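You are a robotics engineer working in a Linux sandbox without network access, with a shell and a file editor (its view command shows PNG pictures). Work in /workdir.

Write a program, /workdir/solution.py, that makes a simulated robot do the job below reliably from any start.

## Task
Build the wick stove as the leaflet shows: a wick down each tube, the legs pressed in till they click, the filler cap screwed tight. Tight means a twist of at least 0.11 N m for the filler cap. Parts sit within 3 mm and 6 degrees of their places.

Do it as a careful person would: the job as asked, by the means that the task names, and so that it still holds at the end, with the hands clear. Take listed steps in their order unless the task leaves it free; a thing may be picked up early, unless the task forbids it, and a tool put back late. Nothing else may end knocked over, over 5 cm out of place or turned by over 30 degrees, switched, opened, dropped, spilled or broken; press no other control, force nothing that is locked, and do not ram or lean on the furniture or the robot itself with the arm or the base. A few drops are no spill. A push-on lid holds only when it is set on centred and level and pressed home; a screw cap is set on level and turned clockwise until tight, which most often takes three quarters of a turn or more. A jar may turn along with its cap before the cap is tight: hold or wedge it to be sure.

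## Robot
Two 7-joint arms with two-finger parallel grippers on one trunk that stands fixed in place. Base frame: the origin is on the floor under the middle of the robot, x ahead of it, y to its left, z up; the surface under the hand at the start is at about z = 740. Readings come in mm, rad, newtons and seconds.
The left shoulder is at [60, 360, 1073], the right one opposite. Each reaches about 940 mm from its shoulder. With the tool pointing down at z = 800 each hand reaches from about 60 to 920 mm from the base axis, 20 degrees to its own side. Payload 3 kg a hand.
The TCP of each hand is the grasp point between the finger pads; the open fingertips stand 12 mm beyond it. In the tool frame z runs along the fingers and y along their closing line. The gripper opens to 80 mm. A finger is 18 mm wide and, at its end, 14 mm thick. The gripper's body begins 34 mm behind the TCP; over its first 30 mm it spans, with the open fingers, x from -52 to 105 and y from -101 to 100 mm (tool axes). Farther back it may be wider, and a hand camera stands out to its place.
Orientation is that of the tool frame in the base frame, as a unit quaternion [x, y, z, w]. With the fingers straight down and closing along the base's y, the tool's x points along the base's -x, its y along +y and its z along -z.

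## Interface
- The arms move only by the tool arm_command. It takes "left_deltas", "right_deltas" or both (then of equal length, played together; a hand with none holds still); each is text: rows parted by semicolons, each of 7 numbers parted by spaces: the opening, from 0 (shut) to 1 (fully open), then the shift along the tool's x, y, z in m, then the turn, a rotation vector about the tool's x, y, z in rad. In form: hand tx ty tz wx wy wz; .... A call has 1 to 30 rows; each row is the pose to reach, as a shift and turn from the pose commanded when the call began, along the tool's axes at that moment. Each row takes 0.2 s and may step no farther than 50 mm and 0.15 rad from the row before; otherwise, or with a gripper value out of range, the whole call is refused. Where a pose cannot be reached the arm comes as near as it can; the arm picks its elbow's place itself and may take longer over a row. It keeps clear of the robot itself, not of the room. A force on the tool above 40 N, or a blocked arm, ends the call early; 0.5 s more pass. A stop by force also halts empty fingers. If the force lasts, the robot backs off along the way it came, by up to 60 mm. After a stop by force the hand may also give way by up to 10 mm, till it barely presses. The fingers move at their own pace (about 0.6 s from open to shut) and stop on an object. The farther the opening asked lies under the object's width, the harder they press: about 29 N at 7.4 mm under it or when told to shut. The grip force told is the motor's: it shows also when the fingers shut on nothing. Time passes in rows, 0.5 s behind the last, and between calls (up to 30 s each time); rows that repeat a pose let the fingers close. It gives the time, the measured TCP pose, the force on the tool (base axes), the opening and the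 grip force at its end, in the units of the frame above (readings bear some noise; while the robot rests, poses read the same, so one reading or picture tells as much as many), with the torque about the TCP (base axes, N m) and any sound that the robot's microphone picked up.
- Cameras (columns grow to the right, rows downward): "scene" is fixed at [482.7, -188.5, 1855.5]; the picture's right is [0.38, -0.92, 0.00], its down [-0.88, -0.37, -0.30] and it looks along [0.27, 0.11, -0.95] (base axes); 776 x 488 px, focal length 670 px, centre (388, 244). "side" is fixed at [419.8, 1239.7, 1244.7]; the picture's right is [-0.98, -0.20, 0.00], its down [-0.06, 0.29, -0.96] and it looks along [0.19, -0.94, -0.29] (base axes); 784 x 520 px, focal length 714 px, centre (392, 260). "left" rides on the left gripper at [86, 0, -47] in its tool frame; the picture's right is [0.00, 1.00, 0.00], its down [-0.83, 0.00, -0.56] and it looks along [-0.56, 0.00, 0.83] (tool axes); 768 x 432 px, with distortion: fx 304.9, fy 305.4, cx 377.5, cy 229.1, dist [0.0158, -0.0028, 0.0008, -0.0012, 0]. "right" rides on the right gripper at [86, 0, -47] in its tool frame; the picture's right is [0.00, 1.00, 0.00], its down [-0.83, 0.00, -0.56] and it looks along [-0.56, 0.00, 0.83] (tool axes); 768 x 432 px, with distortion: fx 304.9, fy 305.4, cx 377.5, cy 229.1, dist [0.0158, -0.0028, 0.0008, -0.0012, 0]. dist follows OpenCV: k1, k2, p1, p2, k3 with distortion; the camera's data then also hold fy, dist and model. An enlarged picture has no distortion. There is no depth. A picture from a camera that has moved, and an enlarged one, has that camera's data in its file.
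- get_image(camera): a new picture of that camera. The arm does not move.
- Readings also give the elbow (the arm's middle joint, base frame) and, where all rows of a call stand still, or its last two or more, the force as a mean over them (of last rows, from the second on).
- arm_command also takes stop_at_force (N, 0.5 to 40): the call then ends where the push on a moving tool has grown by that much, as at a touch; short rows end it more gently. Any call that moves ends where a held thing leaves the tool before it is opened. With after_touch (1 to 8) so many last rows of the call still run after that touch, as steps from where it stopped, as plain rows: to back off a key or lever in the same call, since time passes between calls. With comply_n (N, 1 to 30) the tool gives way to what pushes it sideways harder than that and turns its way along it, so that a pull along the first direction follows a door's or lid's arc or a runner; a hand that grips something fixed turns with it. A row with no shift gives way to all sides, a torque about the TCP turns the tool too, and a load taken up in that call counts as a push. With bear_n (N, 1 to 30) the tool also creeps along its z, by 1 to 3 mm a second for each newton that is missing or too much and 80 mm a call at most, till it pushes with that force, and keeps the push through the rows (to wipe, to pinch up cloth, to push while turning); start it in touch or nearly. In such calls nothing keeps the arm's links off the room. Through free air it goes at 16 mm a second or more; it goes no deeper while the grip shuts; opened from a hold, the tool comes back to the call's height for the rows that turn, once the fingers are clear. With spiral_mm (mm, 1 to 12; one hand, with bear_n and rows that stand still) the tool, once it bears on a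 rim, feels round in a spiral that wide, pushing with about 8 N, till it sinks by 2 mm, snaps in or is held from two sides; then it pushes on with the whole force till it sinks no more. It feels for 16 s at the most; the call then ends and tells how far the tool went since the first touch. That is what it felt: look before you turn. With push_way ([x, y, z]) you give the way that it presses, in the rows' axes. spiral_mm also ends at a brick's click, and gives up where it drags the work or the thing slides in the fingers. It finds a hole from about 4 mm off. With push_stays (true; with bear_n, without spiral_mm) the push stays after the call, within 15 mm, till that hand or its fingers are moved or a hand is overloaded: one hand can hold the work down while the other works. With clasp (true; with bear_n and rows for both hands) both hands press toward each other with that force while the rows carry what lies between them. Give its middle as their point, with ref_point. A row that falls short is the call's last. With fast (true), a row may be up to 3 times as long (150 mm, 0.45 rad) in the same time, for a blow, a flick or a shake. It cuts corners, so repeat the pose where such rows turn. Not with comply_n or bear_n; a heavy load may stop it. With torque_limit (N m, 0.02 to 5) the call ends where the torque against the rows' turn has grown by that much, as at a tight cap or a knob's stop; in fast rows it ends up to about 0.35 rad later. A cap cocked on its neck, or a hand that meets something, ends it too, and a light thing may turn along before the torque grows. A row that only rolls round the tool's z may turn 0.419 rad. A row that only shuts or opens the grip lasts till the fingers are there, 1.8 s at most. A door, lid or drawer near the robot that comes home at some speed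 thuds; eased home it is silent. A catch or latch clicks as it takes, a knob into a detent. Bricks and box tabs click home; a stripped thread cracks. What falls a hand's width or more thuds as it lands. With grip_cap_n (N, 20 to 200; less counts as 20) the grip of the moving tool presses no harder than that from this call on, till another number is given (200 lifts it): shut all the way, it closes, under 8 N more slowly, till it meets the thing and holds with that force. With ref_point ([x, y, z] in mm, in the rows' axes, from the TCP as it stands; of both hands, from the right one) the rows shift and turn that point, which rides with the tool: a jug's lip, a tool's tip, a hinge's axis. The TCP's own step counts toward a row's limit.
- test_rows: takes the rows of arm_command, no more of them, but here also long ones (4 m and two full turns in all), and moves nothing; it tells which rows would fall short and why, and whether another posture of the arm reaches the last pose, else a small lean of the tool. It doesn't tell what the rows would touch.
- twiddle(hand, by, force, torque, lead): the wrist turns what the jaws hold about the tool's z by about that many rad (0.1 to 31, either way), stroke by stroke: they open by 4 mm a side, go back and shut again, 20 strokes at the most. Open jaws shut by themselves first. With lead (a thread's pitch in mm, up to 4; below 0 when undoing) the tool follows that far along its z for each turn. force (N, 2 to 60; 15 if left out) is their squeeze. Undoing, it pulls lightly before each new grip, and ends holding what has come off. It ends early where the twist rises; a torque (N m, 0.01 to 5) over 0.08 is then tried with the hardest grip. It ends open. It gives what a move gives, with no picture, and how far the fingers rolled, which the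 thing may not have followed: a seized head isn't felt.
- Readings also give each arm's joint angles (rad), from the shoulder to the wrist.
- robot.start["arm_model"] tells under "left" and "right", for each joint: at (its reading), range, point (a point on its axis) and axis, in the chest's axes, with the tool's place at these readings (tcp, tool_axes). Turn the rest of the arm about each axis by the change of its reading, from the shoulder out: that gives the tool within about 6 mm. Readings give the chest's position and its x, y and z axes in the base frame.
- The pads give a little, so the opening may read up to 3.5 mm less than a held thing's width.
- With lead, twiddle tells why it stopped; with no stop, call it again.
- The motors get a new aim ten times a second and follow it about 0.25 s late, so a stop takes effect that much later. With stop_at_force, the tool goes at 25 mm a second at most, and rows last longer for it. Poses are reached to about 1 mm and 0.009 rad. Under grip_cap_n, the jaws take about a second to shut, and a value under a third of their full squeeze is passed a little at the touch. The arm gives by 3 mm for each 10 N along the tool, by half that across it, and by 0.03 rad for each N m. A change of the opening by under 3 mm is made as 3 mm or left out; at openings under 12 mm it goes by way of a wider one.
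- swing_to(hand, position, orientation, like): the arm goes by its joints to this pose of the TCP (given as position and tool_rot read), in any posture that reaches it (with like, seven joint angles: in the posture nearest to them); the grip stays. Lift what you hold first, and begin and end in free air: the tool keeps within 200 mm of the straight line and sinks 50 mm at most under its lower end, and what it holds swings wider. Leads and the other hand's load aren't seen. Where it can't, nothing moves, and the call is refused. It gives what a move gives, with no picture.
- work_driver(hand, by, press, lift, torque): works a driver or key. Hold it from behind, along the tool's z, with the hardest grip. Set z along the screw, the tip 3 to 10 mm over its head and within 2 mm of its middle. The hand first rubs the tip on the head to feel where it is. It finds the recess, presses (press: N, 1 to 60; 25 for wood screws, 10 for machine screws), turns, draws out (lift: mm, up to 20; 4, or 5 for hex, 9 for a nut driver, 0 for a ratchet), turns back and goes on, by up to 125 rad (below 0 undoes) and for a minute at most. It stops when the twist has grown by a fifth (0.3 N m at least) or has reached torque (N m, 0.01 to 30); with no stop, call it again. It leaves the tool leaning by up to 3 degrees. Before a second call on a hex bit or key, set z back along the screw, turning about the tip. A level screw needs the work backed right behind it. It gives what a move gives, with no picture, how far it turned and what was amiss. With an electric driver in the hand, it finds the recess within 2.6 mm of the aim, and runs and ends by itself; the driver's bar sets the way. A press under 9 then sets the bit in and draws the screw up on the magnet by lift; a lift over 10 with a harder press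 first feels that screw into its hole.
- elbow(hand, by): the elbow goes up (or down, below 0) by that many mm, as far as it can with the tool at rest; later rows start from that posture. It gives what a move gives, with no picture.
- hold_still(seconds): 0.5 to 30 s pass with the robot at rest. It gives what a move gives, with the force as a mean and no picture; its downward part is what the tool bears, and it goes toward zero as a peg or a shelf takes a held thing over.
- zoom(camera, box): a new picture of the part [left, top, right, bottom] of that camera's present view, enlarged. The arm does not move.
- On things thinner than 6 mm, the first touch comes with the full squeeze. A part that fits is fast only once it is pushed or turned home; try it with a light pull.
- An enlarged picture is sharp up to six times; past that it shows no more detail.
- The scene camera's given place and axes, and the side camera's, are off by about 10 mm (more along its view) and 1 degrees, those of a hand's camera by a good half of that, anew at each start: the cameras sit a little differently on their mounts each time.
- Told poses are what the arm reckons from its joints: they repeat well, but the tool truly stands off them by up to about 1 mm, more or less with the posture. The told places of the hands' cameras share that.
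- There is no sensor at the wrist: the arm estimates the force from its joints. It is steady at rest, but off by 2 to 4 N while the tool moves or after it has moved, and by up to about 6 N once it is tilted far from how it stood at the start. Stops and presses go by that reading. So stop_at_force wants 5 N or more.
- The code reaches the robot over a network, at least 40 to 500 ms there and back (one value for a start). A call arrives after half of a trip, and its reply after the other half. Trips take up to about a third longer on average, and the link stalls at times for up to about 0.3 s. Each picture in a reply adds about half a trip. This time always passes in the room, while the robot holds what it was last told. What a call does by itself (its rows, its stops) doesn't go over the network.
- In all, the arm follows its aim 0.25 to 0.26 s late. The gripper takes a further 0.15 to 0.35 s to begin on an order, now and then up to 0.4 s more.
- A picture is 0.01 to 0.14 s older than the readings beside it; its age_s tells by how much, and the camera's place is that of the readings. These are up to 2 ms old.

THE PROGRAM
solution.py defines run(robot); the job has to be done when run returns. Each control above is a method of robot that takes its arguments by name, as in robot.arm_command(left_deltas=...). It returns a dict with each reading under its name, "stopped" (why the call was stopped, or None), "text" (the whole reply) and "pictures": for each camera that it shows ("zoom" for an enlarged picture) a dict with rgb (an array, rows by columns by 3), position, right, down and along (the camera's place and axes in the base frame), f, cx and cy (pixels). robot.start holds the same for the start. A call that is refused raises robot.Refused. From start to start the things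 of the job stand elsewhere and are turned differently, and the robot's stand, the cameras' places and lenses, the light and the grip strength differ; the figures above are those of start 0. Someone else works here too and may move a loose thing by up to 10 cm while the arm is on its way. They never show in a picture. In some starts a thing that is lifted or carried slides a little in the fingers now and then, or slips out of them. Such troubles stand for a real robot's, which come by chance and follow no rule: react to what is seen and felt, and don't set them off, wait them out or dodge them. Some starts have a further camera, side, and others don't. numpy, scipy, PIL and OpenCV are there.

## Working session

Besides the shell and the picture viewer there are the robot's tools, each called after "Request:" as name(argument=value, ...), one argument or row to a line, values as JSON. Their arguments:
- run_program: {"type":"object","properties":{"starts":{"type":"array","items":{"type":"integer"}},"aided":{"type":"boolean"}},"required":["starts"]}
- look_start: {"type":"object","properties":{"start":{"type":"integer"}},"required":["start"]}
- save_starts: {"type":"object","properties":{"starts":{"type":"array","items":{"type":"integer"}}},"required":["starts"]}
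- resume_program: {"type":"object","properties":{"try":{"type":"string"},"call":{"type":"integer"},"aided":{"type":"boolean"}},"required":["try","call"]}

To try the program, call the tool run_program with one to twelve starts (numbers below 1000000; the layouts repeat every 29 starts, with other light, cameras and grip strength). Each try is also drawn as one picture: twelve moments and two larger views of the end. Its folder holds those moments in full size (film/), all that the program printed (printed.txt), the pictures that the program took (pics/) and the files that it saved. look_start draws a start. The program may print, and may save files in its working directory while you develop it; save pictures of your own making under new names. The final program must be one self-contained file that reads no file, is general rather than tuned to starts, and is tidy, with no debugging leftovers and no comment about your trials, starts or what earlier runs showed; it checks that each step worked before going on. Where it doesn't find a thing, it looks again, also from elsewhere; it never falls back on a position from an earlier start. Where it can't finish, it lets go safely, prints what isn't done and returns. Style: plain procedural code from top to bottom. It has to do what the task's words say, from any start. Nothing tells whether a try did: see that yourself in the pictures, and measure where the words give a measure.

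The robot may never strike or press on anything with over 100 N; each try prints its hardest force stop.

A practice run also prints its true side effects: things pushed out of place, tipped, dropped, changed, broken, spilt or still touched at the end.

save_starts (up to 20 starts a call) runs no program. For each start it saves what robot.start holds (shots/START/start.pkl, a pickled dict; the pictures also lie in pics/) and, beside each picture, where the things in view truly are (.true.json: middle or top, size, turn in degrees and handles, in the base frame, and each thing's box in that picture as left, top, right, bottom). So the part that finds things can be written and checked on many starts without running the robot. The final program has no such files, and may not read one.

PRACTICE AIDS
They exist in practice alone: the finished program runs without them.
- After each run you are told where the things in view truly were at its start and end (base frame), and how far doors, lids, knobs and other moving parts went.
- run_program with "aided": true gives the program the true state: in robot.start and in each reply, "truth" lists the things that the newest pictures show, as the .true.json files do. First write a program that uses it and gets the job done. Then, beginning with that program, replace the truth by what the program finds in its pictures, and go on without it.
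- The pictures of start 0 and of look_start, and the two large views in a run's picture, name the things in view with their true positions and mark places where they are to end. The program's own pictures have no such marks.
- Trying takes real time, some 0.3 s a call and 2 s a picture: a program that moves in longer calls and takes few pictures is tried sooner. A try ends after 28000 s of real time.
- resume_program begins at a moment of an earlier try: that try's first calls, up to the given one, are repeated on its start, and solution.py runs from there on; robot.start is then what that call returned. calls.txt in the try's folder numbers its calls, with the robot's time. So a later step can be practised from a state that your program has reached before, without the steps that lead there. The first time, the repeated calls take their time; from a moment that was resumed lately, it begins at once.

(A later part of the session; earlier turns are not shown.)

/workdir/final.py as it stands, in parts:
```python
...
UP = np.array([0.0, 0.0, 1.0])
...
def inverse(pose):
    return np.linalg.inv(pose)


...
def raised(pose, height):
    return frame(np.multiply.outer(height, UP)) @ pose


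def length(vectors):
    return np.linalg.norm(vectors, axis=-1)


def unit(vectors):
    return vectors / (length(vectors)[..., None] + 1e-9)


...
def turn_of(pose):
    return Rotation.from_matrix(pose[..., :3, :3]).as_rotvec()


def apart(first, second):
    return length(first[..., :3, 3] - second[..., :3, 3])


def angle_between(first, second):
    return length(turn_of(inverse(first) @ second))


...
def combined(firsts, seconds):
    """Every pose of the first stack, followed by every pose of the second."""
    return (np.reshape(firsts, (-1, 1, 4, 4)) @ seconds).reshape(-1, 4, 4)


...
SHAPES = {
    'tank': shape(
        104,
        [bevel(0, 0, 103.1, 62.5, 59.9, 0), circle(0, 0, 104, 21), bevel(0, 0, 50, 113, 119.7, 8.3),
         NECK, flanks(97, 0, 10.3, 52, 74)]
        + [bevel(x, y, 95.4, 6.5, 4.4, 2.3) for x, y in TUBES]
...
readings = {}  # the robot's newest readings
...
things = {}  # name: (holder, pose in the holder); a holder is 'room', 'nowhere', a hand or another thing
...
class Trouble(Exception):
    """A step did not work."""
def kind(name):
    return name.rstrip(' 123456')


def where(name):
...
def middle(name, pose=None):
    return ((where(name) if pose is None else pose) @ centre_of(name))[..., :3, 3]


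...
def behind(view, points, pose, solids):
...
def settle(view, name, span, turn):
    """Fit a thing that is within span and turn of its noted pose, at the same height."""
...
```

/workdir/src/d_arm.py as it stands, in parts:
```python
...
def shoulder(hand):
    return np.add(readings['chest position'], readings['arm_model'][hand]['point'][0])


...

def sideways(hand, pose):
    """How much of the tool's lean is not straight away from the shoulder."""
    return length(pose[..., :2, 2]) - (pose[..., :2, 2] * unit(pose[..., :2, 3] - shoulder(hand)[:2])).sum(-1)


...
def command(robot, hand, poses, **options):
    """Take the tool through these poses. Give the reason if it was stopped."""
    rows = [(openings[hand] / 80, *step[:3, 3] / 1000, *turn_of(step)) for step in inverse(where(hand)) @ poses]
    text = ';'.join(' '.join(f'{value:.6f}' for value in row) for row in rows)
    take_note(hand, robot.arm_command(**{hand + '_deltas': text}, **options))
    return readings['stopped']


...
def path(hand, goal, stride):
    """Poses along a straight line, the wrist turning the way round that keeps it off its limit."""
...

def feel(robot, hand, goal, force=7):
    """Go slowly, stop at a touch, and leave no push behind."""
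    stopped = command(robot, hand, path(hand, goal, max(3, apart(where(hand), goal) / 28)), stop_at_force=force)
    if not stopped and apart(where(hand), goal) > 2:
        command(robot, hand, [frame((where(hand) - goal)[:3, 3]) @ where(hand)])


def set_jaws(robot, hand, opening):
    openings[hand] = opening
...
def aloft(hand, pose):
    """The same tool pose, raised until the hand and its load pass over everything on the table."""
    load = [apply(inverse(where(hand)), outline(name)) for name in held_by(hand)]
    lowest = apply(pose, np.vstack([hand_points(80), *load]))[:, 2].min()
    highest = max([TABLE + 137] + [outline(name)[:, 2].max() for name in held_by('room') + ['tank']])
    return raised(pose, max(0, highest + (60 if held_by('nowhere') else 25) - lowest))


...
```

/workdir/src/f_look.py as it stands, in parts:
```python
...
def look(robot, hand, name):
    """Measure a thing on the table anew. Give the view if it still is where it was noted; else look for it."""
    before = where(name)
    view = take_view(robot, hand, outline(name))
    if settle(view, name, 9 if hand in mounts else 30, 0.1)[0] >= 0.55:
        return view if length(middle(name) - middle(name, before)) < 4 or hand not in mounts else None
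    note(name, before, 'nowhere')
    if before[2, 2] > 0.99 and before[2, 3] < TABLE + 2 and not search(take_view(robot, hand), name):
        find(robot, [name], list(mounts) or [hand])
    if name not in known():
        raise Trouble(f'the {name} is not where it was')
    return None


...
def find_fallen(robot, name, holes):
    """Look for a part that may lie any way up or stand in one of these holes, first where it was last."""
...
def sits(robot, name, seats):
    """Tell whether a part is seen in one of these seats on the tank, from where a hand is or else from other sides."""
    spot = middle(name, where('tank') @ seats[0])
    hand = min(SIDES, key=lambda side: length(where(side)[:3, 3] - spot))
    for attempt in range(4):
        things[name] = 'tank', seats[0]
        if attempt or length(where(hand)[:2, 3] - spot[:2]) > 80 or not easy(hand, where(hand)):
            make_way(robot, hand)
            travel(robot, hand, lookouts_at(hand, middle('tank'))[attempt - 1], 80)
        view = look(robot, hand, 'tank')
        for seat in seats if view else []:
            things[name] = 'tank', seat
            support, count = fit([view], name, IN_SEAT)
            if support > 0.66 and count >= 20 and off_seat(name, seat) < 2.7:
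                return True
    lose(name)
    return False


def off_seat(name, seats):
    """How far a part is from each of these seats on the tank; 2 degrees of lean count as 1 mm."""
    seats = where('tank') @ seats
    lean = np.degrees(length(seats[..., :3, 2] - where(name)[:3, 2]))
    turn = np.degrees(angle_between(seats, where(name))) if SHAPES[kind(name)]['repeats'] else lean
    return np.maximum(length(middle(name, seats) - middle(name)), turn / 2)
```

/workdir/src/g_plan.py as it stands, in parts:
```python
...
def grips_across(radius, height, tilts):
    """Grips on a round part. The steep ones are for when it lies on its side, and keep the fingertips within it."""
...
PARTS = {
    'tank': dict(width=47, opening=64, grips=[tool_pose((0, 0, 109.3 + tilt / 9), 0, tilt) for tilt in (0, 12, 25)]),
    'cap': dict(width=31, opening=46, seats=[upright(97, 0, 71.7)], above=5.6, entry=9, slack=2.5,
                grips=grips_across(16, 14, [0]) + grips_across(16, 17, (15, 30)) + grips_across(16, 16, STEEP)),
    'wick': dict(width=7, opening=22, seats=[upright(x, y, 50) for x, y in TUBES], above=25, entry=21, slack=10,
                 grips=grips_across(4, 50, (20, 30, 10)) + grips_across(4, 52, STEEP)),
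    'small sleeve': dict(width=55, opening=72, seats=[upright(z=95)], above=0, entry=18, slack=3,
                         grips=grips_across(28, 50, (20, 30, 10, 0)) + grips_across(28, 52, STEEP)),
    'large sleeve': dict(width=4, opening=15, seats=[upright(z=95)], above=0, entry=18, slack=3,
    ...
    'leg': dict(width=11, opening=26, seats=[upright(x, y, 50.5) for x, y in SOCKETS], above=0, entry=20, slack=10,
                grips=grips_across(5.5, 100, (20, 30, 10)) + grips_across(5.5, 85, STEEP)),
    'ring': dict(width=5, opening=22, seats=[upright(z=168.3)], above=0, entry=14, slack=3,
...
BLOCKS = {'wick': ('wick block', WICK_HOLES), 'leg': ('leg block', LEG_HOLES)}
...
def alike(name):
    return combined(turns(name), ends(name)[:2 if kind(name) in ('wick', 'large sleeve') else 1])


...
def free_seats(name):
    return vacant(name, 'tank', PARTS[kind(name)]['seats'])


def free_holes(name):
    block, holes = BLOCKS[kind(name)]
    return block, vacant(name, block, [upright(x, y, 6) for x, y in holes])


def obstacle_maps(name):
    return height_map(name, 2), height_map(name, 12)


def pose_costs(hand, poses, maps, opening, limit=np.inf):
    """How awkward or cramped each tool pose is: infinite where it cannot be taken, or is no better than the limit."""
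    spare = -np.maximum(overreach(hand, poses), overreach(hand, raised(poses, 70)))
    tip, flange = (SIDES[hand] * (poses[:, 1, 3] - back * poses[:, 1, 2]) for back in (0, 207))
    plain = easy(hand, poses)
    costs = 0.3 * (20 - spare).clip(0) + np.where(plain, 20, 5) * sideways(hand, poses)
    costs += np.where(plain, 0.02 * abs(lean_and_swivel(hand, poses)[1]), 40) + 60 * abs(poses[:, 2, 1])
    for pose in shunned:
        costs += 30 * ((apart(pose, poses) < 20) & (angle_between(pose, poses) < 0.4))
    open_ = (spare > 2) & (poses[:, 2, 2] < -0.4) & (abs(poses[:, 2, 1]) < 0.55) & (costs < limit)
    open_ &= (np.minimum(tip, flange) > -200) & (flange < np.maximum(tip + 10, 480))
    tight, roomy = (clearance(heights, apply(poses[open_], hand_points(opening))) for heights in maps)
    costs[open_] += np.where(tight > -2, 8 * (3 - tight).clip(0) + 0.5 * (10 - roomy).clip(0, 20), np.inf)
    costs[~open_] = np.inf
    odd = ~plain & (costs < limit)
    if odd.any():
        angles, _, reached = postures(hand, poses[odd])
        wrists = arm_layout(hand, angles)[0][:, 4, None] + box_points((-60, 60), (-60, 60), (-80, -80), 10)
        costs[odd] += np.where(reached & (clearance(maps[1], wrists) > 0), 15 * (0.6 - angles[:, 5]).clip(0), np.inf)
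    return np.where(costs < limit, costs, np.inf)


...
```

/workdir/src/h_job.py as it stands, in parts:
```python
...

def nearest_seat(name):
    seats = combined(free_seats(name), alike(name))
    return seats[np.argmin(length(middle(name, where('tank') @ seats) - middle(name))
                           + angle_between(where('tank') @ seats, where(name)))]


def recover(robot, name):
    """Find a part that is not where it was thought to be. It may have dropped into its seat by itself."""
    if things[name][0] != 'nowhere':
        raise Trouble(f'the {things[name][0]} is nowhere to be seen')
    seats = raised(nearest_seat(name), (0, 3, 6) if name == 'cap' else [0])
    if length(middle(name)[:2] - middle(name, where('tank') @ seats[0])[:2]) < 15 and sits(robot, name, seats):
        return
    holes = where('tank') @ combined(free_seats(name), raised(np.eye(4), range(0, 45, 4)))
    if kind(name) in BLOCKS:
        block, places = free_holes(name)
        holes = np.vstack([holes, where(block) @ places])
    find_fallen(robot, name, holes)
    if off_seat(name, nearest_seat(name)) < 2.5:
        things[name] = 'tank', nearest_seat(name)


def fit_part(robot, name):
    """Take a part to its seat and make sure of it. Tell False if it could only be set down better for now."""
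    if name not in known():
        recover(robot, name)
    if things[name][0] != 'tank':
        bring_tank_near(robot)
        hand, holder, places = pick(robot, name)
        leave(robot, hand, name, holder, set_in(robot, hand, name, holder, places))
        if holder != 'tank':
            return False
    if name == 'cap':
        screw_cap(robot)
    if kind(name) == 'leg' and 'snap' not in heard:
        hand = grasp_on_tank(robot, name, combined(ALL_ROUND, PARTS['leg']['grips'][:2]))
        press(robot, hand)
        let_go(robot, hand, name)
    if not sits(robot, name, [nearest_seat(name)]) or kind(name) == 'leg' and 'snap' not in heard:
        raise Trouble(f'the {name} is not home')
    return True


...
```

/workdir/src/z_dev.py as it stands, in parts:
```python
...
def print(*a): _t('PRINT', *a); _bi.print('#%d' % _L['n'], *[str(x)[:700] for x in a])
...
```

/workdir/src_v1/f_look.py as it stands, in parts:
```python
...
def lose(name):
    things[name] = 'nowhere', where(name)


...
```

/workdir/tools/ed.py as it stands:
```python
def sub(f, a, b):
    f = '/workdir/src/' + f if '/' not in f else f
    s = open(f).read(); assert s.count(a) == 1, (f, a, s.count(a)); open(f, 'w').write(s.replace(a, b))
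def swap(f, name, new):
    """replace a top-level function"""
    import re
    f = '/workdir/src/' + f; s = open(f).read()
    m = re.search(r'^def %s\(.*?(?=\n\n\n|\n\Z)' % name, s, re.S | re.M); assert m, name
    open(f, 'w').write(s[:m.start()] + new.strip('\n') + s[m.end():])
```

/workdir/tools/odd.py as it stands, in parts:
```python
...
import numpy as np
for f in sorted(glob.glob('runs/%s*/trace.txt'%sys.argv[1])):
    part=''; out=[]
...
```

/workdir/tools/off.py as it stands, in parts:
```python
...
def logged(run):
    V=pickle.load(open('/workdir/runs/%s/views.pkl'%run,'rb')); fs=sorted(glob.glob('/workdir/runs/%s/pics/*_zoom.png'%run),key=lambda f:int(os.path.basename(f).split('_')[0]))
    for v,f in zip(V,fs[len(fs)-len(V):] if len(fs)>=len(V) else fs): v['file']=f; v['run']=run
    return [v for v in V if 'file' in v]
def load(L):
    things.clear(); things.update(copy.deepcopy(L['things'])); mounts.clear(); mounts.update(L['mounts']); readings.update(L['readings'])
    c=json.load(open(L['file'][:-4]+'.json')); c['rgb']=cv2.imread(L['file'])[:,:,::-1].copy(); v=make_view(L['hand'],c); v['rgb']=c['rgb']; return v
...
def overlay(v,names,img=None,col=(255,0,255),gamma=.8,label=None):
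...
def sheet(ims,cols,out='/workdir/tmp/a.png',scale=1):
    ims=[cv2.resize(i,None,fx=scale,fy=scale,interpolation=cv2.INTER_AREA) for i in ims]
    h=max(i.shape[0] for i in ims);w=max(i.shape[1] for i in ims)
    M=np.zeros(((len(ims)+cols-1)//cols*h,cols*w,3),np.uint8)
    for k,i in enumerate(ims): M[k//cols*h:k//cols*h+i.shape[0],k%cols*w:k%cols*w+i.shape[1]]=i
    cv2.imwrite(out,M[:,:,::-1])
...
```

```bash
cd /workdir && python - <<'EOF'
exec(open('/workdir/tools/ed.py').read())
swap('d_arm.py', 'feel', '''
def feel(robot, hand, goal, force=7):
    """Go down slowly, stop at a touch, and leave no push behind."""
    stopped = command(robot, hand, path(hand, goal, max(3, apart(where(hand), goal) / 28)), stop_at_force=force)
    short = where(hand)[2, 3] - goal[2, 3]
    if short > 2 and not stopped:
        command(robot, hand, [raised(where(hand), short)])
''')
swap('d_arm.py', 'sideways', '''
def outward(hand, pose):
    """How much of the tool's lean is straight away from the shoulder."""
    return (pose[..., :2, 2] * unit(pose[..., :2, 3] - shoulder(hand)[:2])).sum(-1)


def sideways(hand, pose):
    return length(pose[..., :2, 2]) - outward(hand, pose)


def wrist_bend(hand, pose):
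    """About how far the wrist is bent (rad). While it is nearly straight, the arm steers the tool poorly."""
    way = pose[..., :3, 3] - shoulder(hand)
    return 0.002 * length(way[..., :2]) + 0.0018 * way[..., 2] - 1.6 * outward(hand, pose) - 0.13
''')
sub('g_plan.py', '109.3 + tilt / 9', '110.2 + tilt / 9')
sub('g_plan.py', "grips_across(4, 50, (20, 30, 10))", "grips_across(4, 50, (20, 10, 30, 0))")
sub('g_plan.py', "grips_across(5.5, 100, (20, 30, 10))", "grips_across(5.5, 100, (20, 10, 30))")
sub('g_plan.py', "grips_across(28, 50, (20, 30, 10, 0))", "grips_across(28, 50, (20, 10, 30, 0))")
sub('g_plan.py', "    for pose in shunned:\n", "    costs += 20 * (0.3 - abs(wrist_bend(hand, poses))).clip(0)\n    for pose in shunned:\n")
sub('f_look.py', "    if settle(view, name, 9 if hand in mounts else 30, 0.1)[0] >= 0.55:\n",
 "    span = 30 if hand not in mounts else 0 if kind(name) in BLOCKS else 9\n    if settle(view, name, span, 0.1)[0] >= 0.55:\n")
swap('h_job.py', 'recover', '''
def recover(robot, name):
    """Find a part that is not where it was thought to be. It may have dropped into its seat or back into its block."""
    if things[name][0] != 'nowhere':
        raise Trouble(f'the {things[name][0]} is nowhere to be seen')
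    seats = raised(nearest(name, 'tank', free_seats(name)), (0, 3, 6) if name == 'cap' else [0])
    if length(middle(name)[:2] - middle(name, where('tank') @ seats[0])[:2]) < 15 and sits(robot, name, seats):
        return
    homes = [('tank', free_seats(name))] + ([free_holes(name)] if kind(name) in BLOCKS else [])
    holes = np.vstack([where(holder) @ places for holder, places in homes])
    find_fallen(robot, name, combined(holes, raised(np.eye(4), range(0, 45, 4))))
    for holder, places in homes:
        if off_place(name, holder, nearest(name, holder, places)) < 2.5:
            things[name] = holder, nearest(name, holder, places)
''')
swap('h_job.py', 'nearest_seat', '''
def nearest(name, holder, places):
    places = combined(places, alike(name))
    poses = where(holder) @ places
    return places[np.argmin(length(middle(name, poses) - middle(name)) + angle_between(poses, where(name)))]
''')
sub('h_job.py', "[nearest_seat(name)])", "[nearest(name, 'tank', free_seats(name))])")
swap('f_look.py', 'off_seat', '''
def off_place(name, holder, place):
    """How far a part is from a place on a holder; 2 degrees of lean count as 1 mm."""
    pose = where(holder) @ place
    lean = length(pose[:3, 2] - where(name)[:3, 2])
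    turn = angle_between(pose, where(name)) if SHAPES[kind(name)]['repeats'] else lean
    return max(length(middle(name, pose) - middle(name)), np.degrees(turn) / 2)
''')
sub('f_look.py', "off_seat(name, seat)", "off_place(name, 'tank', seat)")
EOF
cat > dev/drop.py <<'EOF'

# ---- simulated drops (development only): each listed part is let fall once at a random point of its carry
_DROP = %s
_rng = None
_set_in, _fit_part, _count = set_in, fit_part, {}
def set_in(robot, hand, name, holder, places):
    global _rng
    _rng = _rng or np.random.default_rng(int(robot.start['pictures']['left']['rgb'].sum()) + %d)
    if name in _DROP and holder == 'tank':
        _DROP.remove(name)
        goals = where(holder) @ places @ inverse(things[name][1])
        costs = pose_costs(hand, raised(goals, 2), obstacle_maps(name), PARTS[kind(name)]['opening'])
        poses = path(hand, aloft(hand, goals[costs.argmin()]), 35)[:25]
        k = _rng.integers(0, max(1, len(poses) - 1))
        poses += [poses[-1]] * 3
        rows = [((readings[hand + '_width'] + 14) / 80 if i >= k else 0, *s[:3, 3] / 1000, *turn_of(s)) for i, s in enumerate(inverse(where(hand)) @ poses)]
        readings.update(robot.arm_command(**{hand + '_deltas': ';'.join(' '.join('%%.6f' %% v for v in r) for r in rows)}))
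        lose(name)
        raise Trouble('DROP ' + name)
    return _set_in(robot, hand, name, holder, places)
def fit_part(robot, name):
    _count[name] = _count.get(name, 0) + (things[name][0] != 'tank')
    if _count[name] > 7 and things[name][0] != 'tank':
        if _count[name] == 8: print('GIVE UP', name)
        return True
    return _fit_part(robot, name)
EOF
cat > tools/mkdrop.sh <<'EOF'
cd /workdir; python -c "
import sys
open('tmp/drop_gen.py','w').write(open('dev/drop.py').read() % (repr(sys.argv[2:]), int(sys.argv[1])))" "$@"; bash build.sh tmp/drop_gen.py
EOF
bash tools/mkdrop.sh 0 cap 'wick 2' 'leg 2'
```

```text
1339 final.py
```

Request:
run_program(
  starts=[41,42,43],
  aided=true,
)

```text
start 41: the program ran to its end; ended at 2236 s after 804 calls; force stops 6, the hardest at 68 N; side effects: none; picture: runs/018_start41/film.png
truly, at the start (base frame, mm): stove tank middle [701.0, 100.0, 792.0], turned 180.0 degrees; cotton wick middle [654.0, 390.0, 777.0], turned -83.0 degrees; cotton wick middle [694.0, 395.0, 777.0], turned -83.0 degrees; cotton wick middle [659.0, 350.0, 777.0], turned -83.0 degrees; cotton wick middle [699.0, 355.0, 777.0], turned -83.0 degrees; cotton wick middle [663.0, 311.0, 777.0], turned -83.0 degrees; cotton wick middle [703.0, 315.0, 777.0], turned -83.0 degrees; small burner sleeve middle [733.0, 467.0, 776.0], turned 84.0 degrees; large burner sleeve middle [896.0, 334.0, 775.0], turned -82.0 degrees; pan ring middle [804.0, -222.0, 755.0], turned -61.0 degrees; filler cap middle [581.0, 322.0, 751.0], turned -103.0 degrees; stove leg middle [593.0, -118.0, 811.0], turned -95.0 degrees; stove leg middle [589.0, -162.0, 811.0], turned -95.0 degrees; stove leg middle [585.0, -207.0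, 811.0], turned -95.0 degrees; leg block middle [589.0, -162.0, 755.0], turned -95.0 degrees; wick block middle [679.0, 353.0, 753.0], turned -83.0 degrees
truly, at the end (base frame, mm): stove tank middle [713.0, 26.0, 792.0], turned -120.0 degrees; cotton wick middle [734.0, 61.0, 821.0], turned -82.0 degrees; cotton wick middle [754.0, 27.0, 821.0], turned -96.0 degrees; cotton wick middle [693.0, 62.0, 821.0], turned -81.0 degrees; cotton wick middle [672.0, 27.0, 821.0], turned -78.0 degrees; cotton wick middle [693.0, -9.0, 821.0], turned -78.0 degrees; cotton wick middle [734.0, -9.0, 821.0], turned -80.0 degrees; small burner sleeve middle [713.0, 27.0, 871.0], turned 85.0 degrees; large burner sleeve middle [713.0, 27.0, 870.0], turned -85.0 degrees; pan ring middle [713.0, 30.0, 914.0], turned 0.0 degrees; filler cap middle [610.0, 108.0, 756.0], turned 56.0 degrees; stove leg middle [795.0, -21.0, 856.0], turned -131.0 degrees; stove leg middle [726.0, -134.0, 746.0], turned -58.0 degrees; stove leg middle [631.0, -21.0, 856.0], turned 10.0 degrees; wick block middle [679.0, 353.0, 753.0], turned -83.0 degrees; leg block middle [589.0, -162.0, 755.0], turned -95.0 degrees
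hold of the tank
#58 DROP cap
#61  truly [([610.0, 108.0, 756.0], 90)]
#81   find_fallen cap  at [611.0, 108.0, 757.0] tilt 85 true-est [-1.2, 0.4, -1.1] tilt 90 18s
#81 no hand can take the cap to its place
#81 no hand can take the cap to its place
#81 no hand can take the cap to its place
#81 no hand can take the cap to its place
#81 no hand can take the cap to its place
#81 GIVE UP cap
#109 DROP wick 2
#111  truly []
#175   find_fallen wick 2  at [694.0, 329.0, 798.0] tilt 0 true-est [0.4, 0.0, 0.5] tilt 0 63s
#332 DROP leg 2
#337  truly [([726.0, -134.0, 746.0], 90)]
#358   find_fallen leg 2  at [724.0, -136.0, 746.0] tilt 90 true-est [2.1, 1.7, 0.5] tilt 90 20s
#358 no hand can take the leg 2 to its place
#361 no hand can take the leg 2 to its place
#363 no hand can take the leg 2 to its place
#365 no hand can take the leg 2 to its place
#367 no hand can take the leg 2 to its place
#369 no hand can take the leg 2 to its place
#371 GIVE UP leg 2
#413 the ring is not home
#446  truly [([713.0, 30.0, 914.0], 13)]
#502 the right arm did not get there: stopped in row 6 (right hand): the force on the tool passed its limit at 58 N (the readings are from after the stop); the commanded pose is now the measured one
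#507  truly [([713.0, 30.0, 914.0], 13)]
#561 the right arm did not get there: stopped in row 6 (right hand): the force on the tool passed its limit at 68 N (the readings are from after the stop); the commanded pose is now the measured one
#566  truly [([713.0, 30.0, 914.0], 13)]
#620 the right arm did not get there: stopped in row 6 (right hand): the force on the tool passed its limit at 45 N (the readings are from after the stop); the commanded pose is now the measured one
#625  truly [([713.0, 30.0, 914.0], 13)]
#681 the right arm did not get there: stopped in row 6 (right hand): the force on the tool passed its limit at 56 N (the readings are from after the stop); the commanded pose is now the measured one
#686  truly [([713.0, 30.0, 914.0], 13)]
#740 the right arm did not get there: stopped in row 6 (right hand): the force on the tool passed its limit at 55 N (the readings are from after the stop); the commanded pose is now the measured one
#745  truly [([713.0, 30.0, 914.0], 13)]
#799 the right arm did not get there: stopped in row 6 (right hand): the force on the tool passed its limit at 57 N (the readings are from after the stop); the commanded pose is now the measured one
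#803 GIVE UP ring
#804 The stove is built.
#804 cpu 1294 s, 329 views

start 42: the program ran to its end; ended at 5683 s after 2301 calls; force stops 0; side effects: none; picture: runs/018_start42/film.png
truly, at the start (base frame, mm): stove tank middle [802.0, -90.0, 792.0], turned -105.0 degrees; cotton wick middle [621.0, 207.0, 777.0], turned -90.0 degrees; cotton wick middle [661.0, 207.0, 777.0], turned -90.0 degrees; cotton wick middle [621.0, 167.0, 777.0], turned -90.0 degrees; cotton wick middle [661.0, 167.0, 777.0], turned -90.0 degrees; cotton wick middle [622.0, 127.0, 777.0], turned -90.0 degrees; cotton wick middle [662.0, 127.0, 777.0], turned -90.0 degrees; small burner sleeve middle [749.0, 195.0, 776.0], turned 9.0 degrees; large burner sleeve middle [907.0, 161.0, 775.0], turned -151.0 degrees; pan ring middle [813.0, -437.0, 755.0], turned -143.0 degrees; filler cap middle [608.0, -59.0, 751.0], turned -39.0 degrees; stove leg middle [602.0, -231.0, 811.0], turned -85.0 degrees; stove leg middle [606.0, -276.0, 811.0], turned -85.0 degrees; stove leg middle [609.0, -321.0, 811.0], turned -85.0 degrees; wick block middle [641.0, 167.0, 753.0], turned -90.0 degrees; leg block middle [606.0, -276.0, 755.0], turned -85.0 degrees
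truly, at the end (base frame, mm): stove tank middle [742.0, -30.0, 792.0], turned -120.0 degrees; cotton wick middle [783.0, -30.0, 821.0], turned -93.0 degrees; cotton wick middle [722.0, -65.0, 821.0], turned -88.0 degrees; cotton wick middle [763.0, 5.0, 821.0], turned -89.0 degrees; cotton wick middle [701.0, -29.0, 821.0], turned -92.0 degrees; cotton wick middle [624.0, 78.0, 744.0], turned -133.0 degrees; cotton wick middle [721.0, 6.0, 821.0], turned -88.0 degrees; small burner sleeve middle [741.0, -30.0, 871.0], turned 6.0 degrees; large burner sleeve middle [742.0, -30.0, 870.0], turned -148.0 degrees; pan ring middle [744.0, -29.0, 914.0], turned -121.0 degrees; filler cap middle [658.0, 19.0, 823.0], turned -51.0 degrees; stove leg middle [660.0, -77.0, 856.0], turned -9.0 degrees; stove leg middle [801.0, -322.0, 746.0], turned -70.0 degrees; stove leg middle [824.0, -78.0, 856.0], turned -100.0 degrees; leg block middle [606.0, -276.0, 755.0], turned -85.0 degrees; wick block middle [642.0, 167.0, 753.0], turned -90.0 degrees
] tilt 90 true-est [-0.2, 0.8, -0.0] tilt 90 26s
#217 no hand can take the wick 2 to its place
#217 no hand can take the wick 2 to its place
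#217 no hand can take the wick 2 to its place
#217 no hand can take the wick 2 to its place
#217 no hand can take the wick 2 to its place
#217 no hand can take the wick 2 to its place
#217 GIVE UP wick 2
#356 DROP leg 2
#361  truly [([801.0, -322.0, 746.0], 90)]
#401   find_fallen leg 2  at [797.0, -324.0, 741.0] tilt 89 true-est [4.1, 1.8, 4.9] tilt 90 74s
#401 no hand can take the leg 2 to its place
#404 no hand can take the leg 2 to its place
#406 no hand can take the leg 2 to its place
#408 no hand can take the leg 2 to its place
#410 no hand can take the leg 2 to its place
#412 no hand can take the leg 2 to its place
#414 GIVE UP leg 2
#456 the ring is not home
#481 the tank is not where it was
#518 the tank is not where it was
#555 the tank is not where it was
#577 the tank is nowhere to be seen
#629 the tank is not where it was
#701 the small sleeve is not home
#702  truly [([741.0, -30.0, 871.0], 0)]
#742 the tank is not where it was
#811 the tank is not where it was
#863 the tank is not where it was
#900 the tank is not where it was
#967 the tank is not where it was
#1019 the tank is not where it was
#1056 the tank is not where it was
#1078 the tank is nowhere to be seen
#1100 the tank is nowhere to be seen
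#1122 the tank is nowhere to be seen
#1160 the tank is not where it was
#1182 the tank is nowhere to be seen
#1249 the tank is not where it was
#1331 the tank is not where it was
#1403 the small sleeve is not home
#1404  truly [([741.0, -30.0, 871.0], 0)]
#1459 the tank is not where it was
#1496 the tank is not where it was
#1533 the tank is not where it was
#1600 the tank is not where it was
#1622 the tank is nowhere to be seen
#1659 the tank is not where it was
#1743 the tank is not where it was
#1765 the tank is nowhere to be seen
#1787 the tank is nowhere to be seen
#1871 the tank is not where it was
#1893 the tank is nowhere to be seen
#1945 the tank is not where it was
#1967 the tank is nowhere to be seen
#1989 the tank is nowhere to be seen
#2011 the tank is nowhere to be seen
#2033 the tank is nowhere to be seen
#2085 the tank is not where it was
#2122 the tank is not where it was
#2174 the tank is not where it was
#2196 the tank is nowhere to be seen
#2218 the tank is nowhere to be seen
#2300 the tank is not where it was
#2301 Not done: small sleeve, large sleeve, ring
#2301 cpu 1639 s, 854 views

start 43: the program ran to its end; ended at 6631 s after 2240 calls; force stops 0; side effects: none; picture: runs/018_start43/film.png
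truly, at the start (base frame, mm): stove tank middle [837.0, -42.0, 792.0], turned -6.0 degrees; cotton wick middle [700.0, 224.0, 777.0], turned -89.0 degrees; cotton wick middle [740.0, 225.0, 777.0], turned -89.0 degrees; cotton wick middle [701.0, 184.0, 777.0], turned -89.0 degrees; cotton wick middle [741.0, 185.0, 777.0], turned -89.0 degrees; cotton wick middle [701.0, 144.0, 777.0], turned -89.0 degrees; cotton wick middle [741.0, 145.0, 777.0], turned -89.0 degrees; small burner sleeve middle [704.0, 386.0, 776.0], turned -5.0 degrees; large burner sleeve middle [869.0, 368.0, 775.0], turned 21.0 degrees; pan ring middle [839.0, -304.0, 755.0], turned -176.0 degrees; filler cap middle [560.0, -6.0, 751.0], turned 99.0 degrees; stove leg middle [592.0, -155.0, 811.0], turned -75.0 degrees; stove leg middle [604.0, -198.0, 811.0], turned -75.0 degrees; stove leg middle [616.0, -242.0, 811.0], turned -75.0 degrees; leg block middle [604.0, -198.0, 755.0], turned -75.0 degrees; wick block middle [721.0, 185.0, 753.0], turned -89.0 degrees
truly, at the end (base frame, mm): stove tank middle [740.0, -30.0, 792.0], turned -2.0 degrees; cotton wick middle [721.0, 6.0, 821.0], turned -87.0 degrees; cotton wick middle [762.0, 5.0, 821.0], turned -111.0 degrees; cotton wick middle [700.0, -29.0, 821.0], turned -97.0 degrees; cotton wick middle [719.0, -66.0, 821.0], turned -87.0 degrees; cotton wick middle [759.0, -66.0, 821.0], turned -20.0 degrees; cotton wick middle [781.0, -32.0, 821.0], turned -117.0 degrees; small burner sleeve middle [740.0, -30.0, 871.0], turned -9.0 degrees; large burner sleeve middle [741.0, -29.0, 870.0], turned 18.0 degrees; pan ring middle [742.0, -30.0, 914.0], turned -123.0 degrees; filler cap middle [701.0, -84.0, 801.0], turned -3.0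 degrees; stove leg middle [656.0, -75.0, 856.0], turned -64.0 degrees; stove leg middle [676.0, -74.0, 795.0], turned 10.0 degrees; stove leg middle [821.0, -81.0, 856.0], turned -72.0 degrees; leg block middle [604.0, -199.0, 755.0], turned -75.0 degrees; wick block middle [723.0, 183.0, 753.0], turned -86.0 degrees
#55 DROP cap
#58  truly [([685.0, -84.0, 801.0], 180)]
#79   find_fallen cap  at [685.0, -85.0, 804.0] tilt 0 true-est [-0.5, 1.1, -2.9] tilt 180 20s
#79 no hand can take the cap to its place
#79 no hand can take the cap to its place
#79 no hand can take the cap to its place
#79 no hand can take the cap to its place
#79 no hand can take the cap to its place
#79 no hand can take the cap to its place
#79 GIVE UP cap
#108 DROP wick 2
#110  truly []
#144   find_fallen wick 2  at [732.0, 133.0, 798.0] tilt 179 true-est [-0.1, -0.2, 0.5] tilt 1 35s
#304 DROP leg 2
#309  truly [([676.0, -74.0, 795.0], 90)]
#400 the leg 2 is nowhere to be seen
#468  truly [([676.0, -74.0, 795.0], 90)]
#560 the leg 2 is nowhere to be seen
#628  truly [([676.0, -74.0, 795.0], 90)]
#712 the leg 2 is nowhere to be seen
#717  truly [([676.0, -74.0, 795.0], 90)]
#808 the leg 2 is nowhere to be seen
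#876  truly [([676.0, -74.0, 795.0], 90)]
#967 the leg 2 is nowhere to be seen
#1035  truly [([676.0, -74.0, 795.0], 90)]
#1126 the leg 2 is nowhere to be seen
#1193 GIVE UP leg 2
#1281 the ring is not home
#1350  truly [([742.0, -30.0, 914.0], 13)]
#1430 the ring is nowhere to be seen
#1498  truly [([742.0, -30.0, 914.0], 13)]
#1579 the ring is nowhere to be seen
#1647  truly [([742.0, -30.0, 914.0], 13)]
#1728 the ring is nowhere to be seen
#1796  truly [([742.0, -30.0, 914.0], 13)]
#1876 the ring is nowhere to be seen
#1944  truly [([742.0, -30.0, 914.0], 13)]
#2024 the ring is nowhere to be seen
#2092  truly [([742.0, -30.0, 914.0], 13)]
#2172 the ring is nowhere to be seen
#2239 GIVE UP ring
#2240 The stove is built.
#2240 cpu 2733 s, 906 views
```

```bash
cd /workdir && cat > tmp/r1.py <<'EOF'
exec(open('tools/off.py').read())
ims=[]
for run,n,name in (('018_start41',81,'cap'),('018_start41',358,'leg 2'),('018_start42',217,'wick 2'),('018_start42',401,'leg 2'),('018_start43',79,'cap'),('018_start43',320,'leg 2')):
    V=logged(run); i=max(i for i,L in enumerate(V) if L['n']<=n)
    v=load(V[i]); things[name]=V[i+1]['things'][name]
    im=overlay(v,[name],label='%s %d'%(run[-2:],n)); ims.append(cv2.resize(im,(512,288)))
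    print(run,name,where(name)[:3,2],middle(name))
sheet(ims,3)
EOF
python tmp/r1.py; grep -h PRINT runs/018_start41/trace.txt | head -3; grep -h "PRINT\| plan cap" runs/018_start42/trace.txt | head -12 | cut -c1-130; grep "bring_tank_near/grasp/set_jaws" runs/018*/trace.txt | cut -c6-140 | sed 's/trace.txt//; s/bring_tank_near.grasp.//'
```

```text
018_start41 cap [ 0.82 -0.56  0.08] [611.25 107.57 757.09]
018_start41 leg 2 [ 0.85  0.53 -0.  ] [ 723.91 -135.7   745.5 ]
018_start42 wick 2 [-0.73  0.68 -0.  ] [624.21  77.25 744.  ]
018_start42 leg 2 [0.94 0.34 0.02] [ 796.9  -323.76  741.13]
018_start43 cap [-0. -0.  1.] [685.49 -85.07 803.87]
018_start43 leg 2 [-0. -0.  1.] [744.1   64.   855.87]
 35   85.7 PRINT the fingers did not get hold of the tank
 58  131.7 PRINT DROP cap
 61  134.2 PRINT  truly [([610.0, 108.0, 756.0], 90)]
 46  121.3   plan cap right tilt 15 tank [1.0] 0.3s
 56  142.1 PRINT DROP cap
 59  145.1 PRINT  truly [([656.0, 2.0, 801.0], 0)]
 80  194.0 PRINT   find_fallen cap  at [655.0, 1.0, 801.0] tilt 1 true-est [0.6, 0.8, -0.2] tilt 0 20s
 80  194.0   plan cap left tilt 0 tank [1.0] 0.3s
187  430.5 PRINT DROP wick 2
189  432.2 PRINT  truly [([624.0, 78.0, 744.0], 90)]
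217  499.3 PRINT   find_fallen wick 2  at [624.0, 77.0, 744.0] tilt 90 true-est [-0.2, 0.8, -0.0] tilt 90 26s
217  499.3 PRINT no hand can take the wick 2 to its place
217  499.3 PRINT no hand can take the wick 2 to its place
217  499.3 PRINT no hand can take the wick 2 to its place
217  499.3 PRINT no hand can take the wick 2 to its place
018_start41/: 34   83.6 set_jaws l [700.8, 100.6, 855.1] F [-2.8, 0.7, 2.0] Mz 0.17 w 64.1 g 0.0 q [0.8,
018_start41/: 44   99.5 set_jaws l [773.3, 36.1, 848.8] F [-1.1, -1.5, -0.6] Mz 0.02 w 47.5 g 20.0 q [0.
018_start42/: 42  108.7 set_jaws r [802.1, -89.9, 851.4] F [-1.2, -0.2, 0.6] Mz 0.0 w 47.6 g 28.0 q [0.6
018_start42/:154  362.1 set_jaws r [762.7, -20.6, 850.5] F [-1.9, -0.8, 1.3] Mz -0.05 w 47.6 g 28.2 q [0
018_start43/: 41  109.8 set_jaws r [837.1, -42.3, 852.7] F [0.2, 1.6, 1.6] Mz -0.24 w 47.2 g 36.7 q [0.4
```

View /workdir/tmp/a.png

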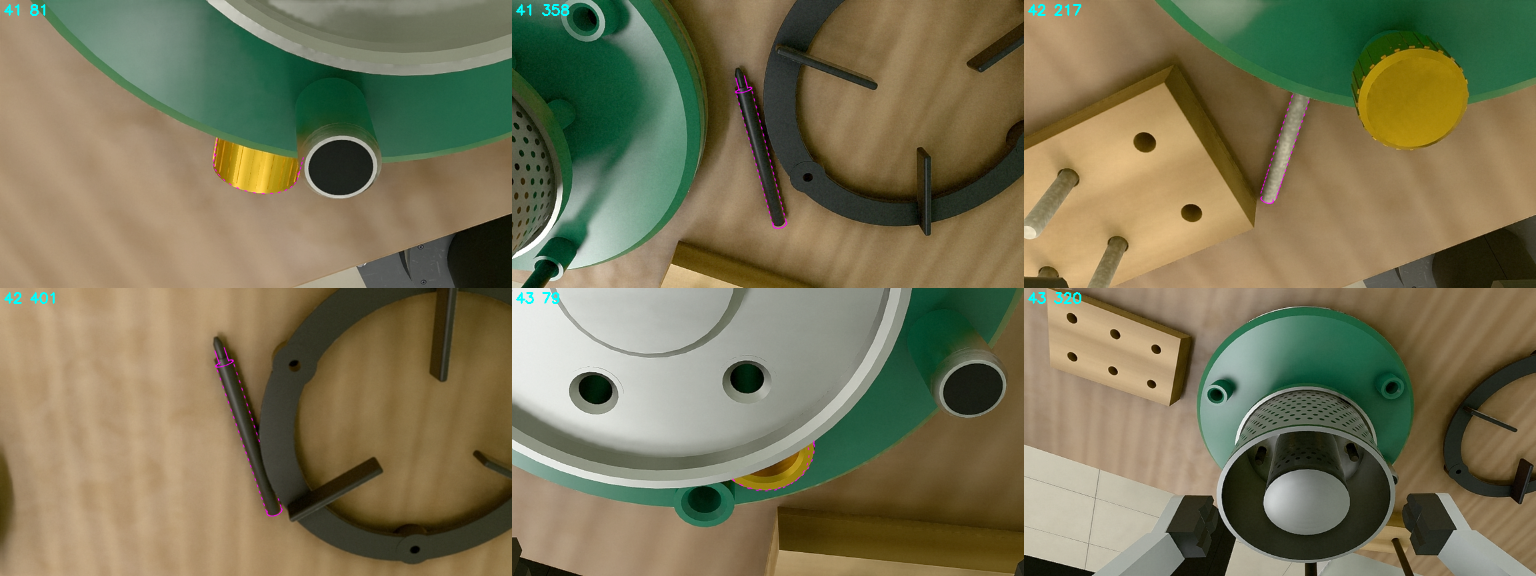

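```bash
cd /workdir && cat > tmp/r2.py <<'EOF'
exec(open('tools/off.py').read())
ims=[]
V=[L for L in logged('018_start43') if 309<L['n']<=317]
for L in V[:2]: ims.append(cv2.resize(overlay(load(L),[],label=str(L['n'])),(640,360)))
V=[L for L in logged('018_start42') if 361<L['n']<=401]; print([L['n'] for L in V])
for L in V[-3:-1]: ims.append(cv2.resize(overlay(load(L),['leg 2'],label=str(L['n'])),(640,360)))
sheet(ims,2)
EOF
python tmp/r2.py; awk '$1>=440 && $1<=500' runs/018_start42/trace.txt | grep "settle tank\|search tank" | cut -c1-100 | head -12
```

```text
[362, 364, 366, 368, 371, 373, 375, 377, 379, 381, 384, 386, 388, 391, 393, 395, 397, 399, 401]
444  984.2   settle tank [0.91, 131.0] at [742.0, -30.0, 792.0] tilt 0 true-est [0.0, 0.2, -0.0] til
450  994.9   settle tank [0.85, 116.0] at [742.0, -30.0, 792.0] tilt 0 true-est [0.0, 0.4, 0.0] tilt
452  998.7   settle tank [0.8, 192.0] at [743.0, -30.0, 792.0] tilt 0 true-est [-0.6, -0.0, 0.0] til
454 1001.7   settle tank [0.88, 198.0] at [742.0, -30.0, 792.0] tilt 0 true-est [-0.2, 0.3, 0.0] til
456 1004.7   settle tank [0.89, 190.0] at [742.0, -30.0, 792.0] tilt 0 true-est [-0.1, -0.1, 0.0] ti
458 1006.8   settle tank [0.53, 345.0] at [742.0, -30.0, 792.0] tilt 0 true-est [-0.0, -0.1, -0.0] t
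459 1006.8   search tank 0.0 lost 2s
462 1015.3   search tank 0.0 lost 2s
465 1021.9   search tank 0.0 lost 2s
468 1029.0   search tank 0.0 lost 2s
471 1036.0   search tank 0.0 lost 2s
474 1042.9   search tank 0.0 lost 2s
```

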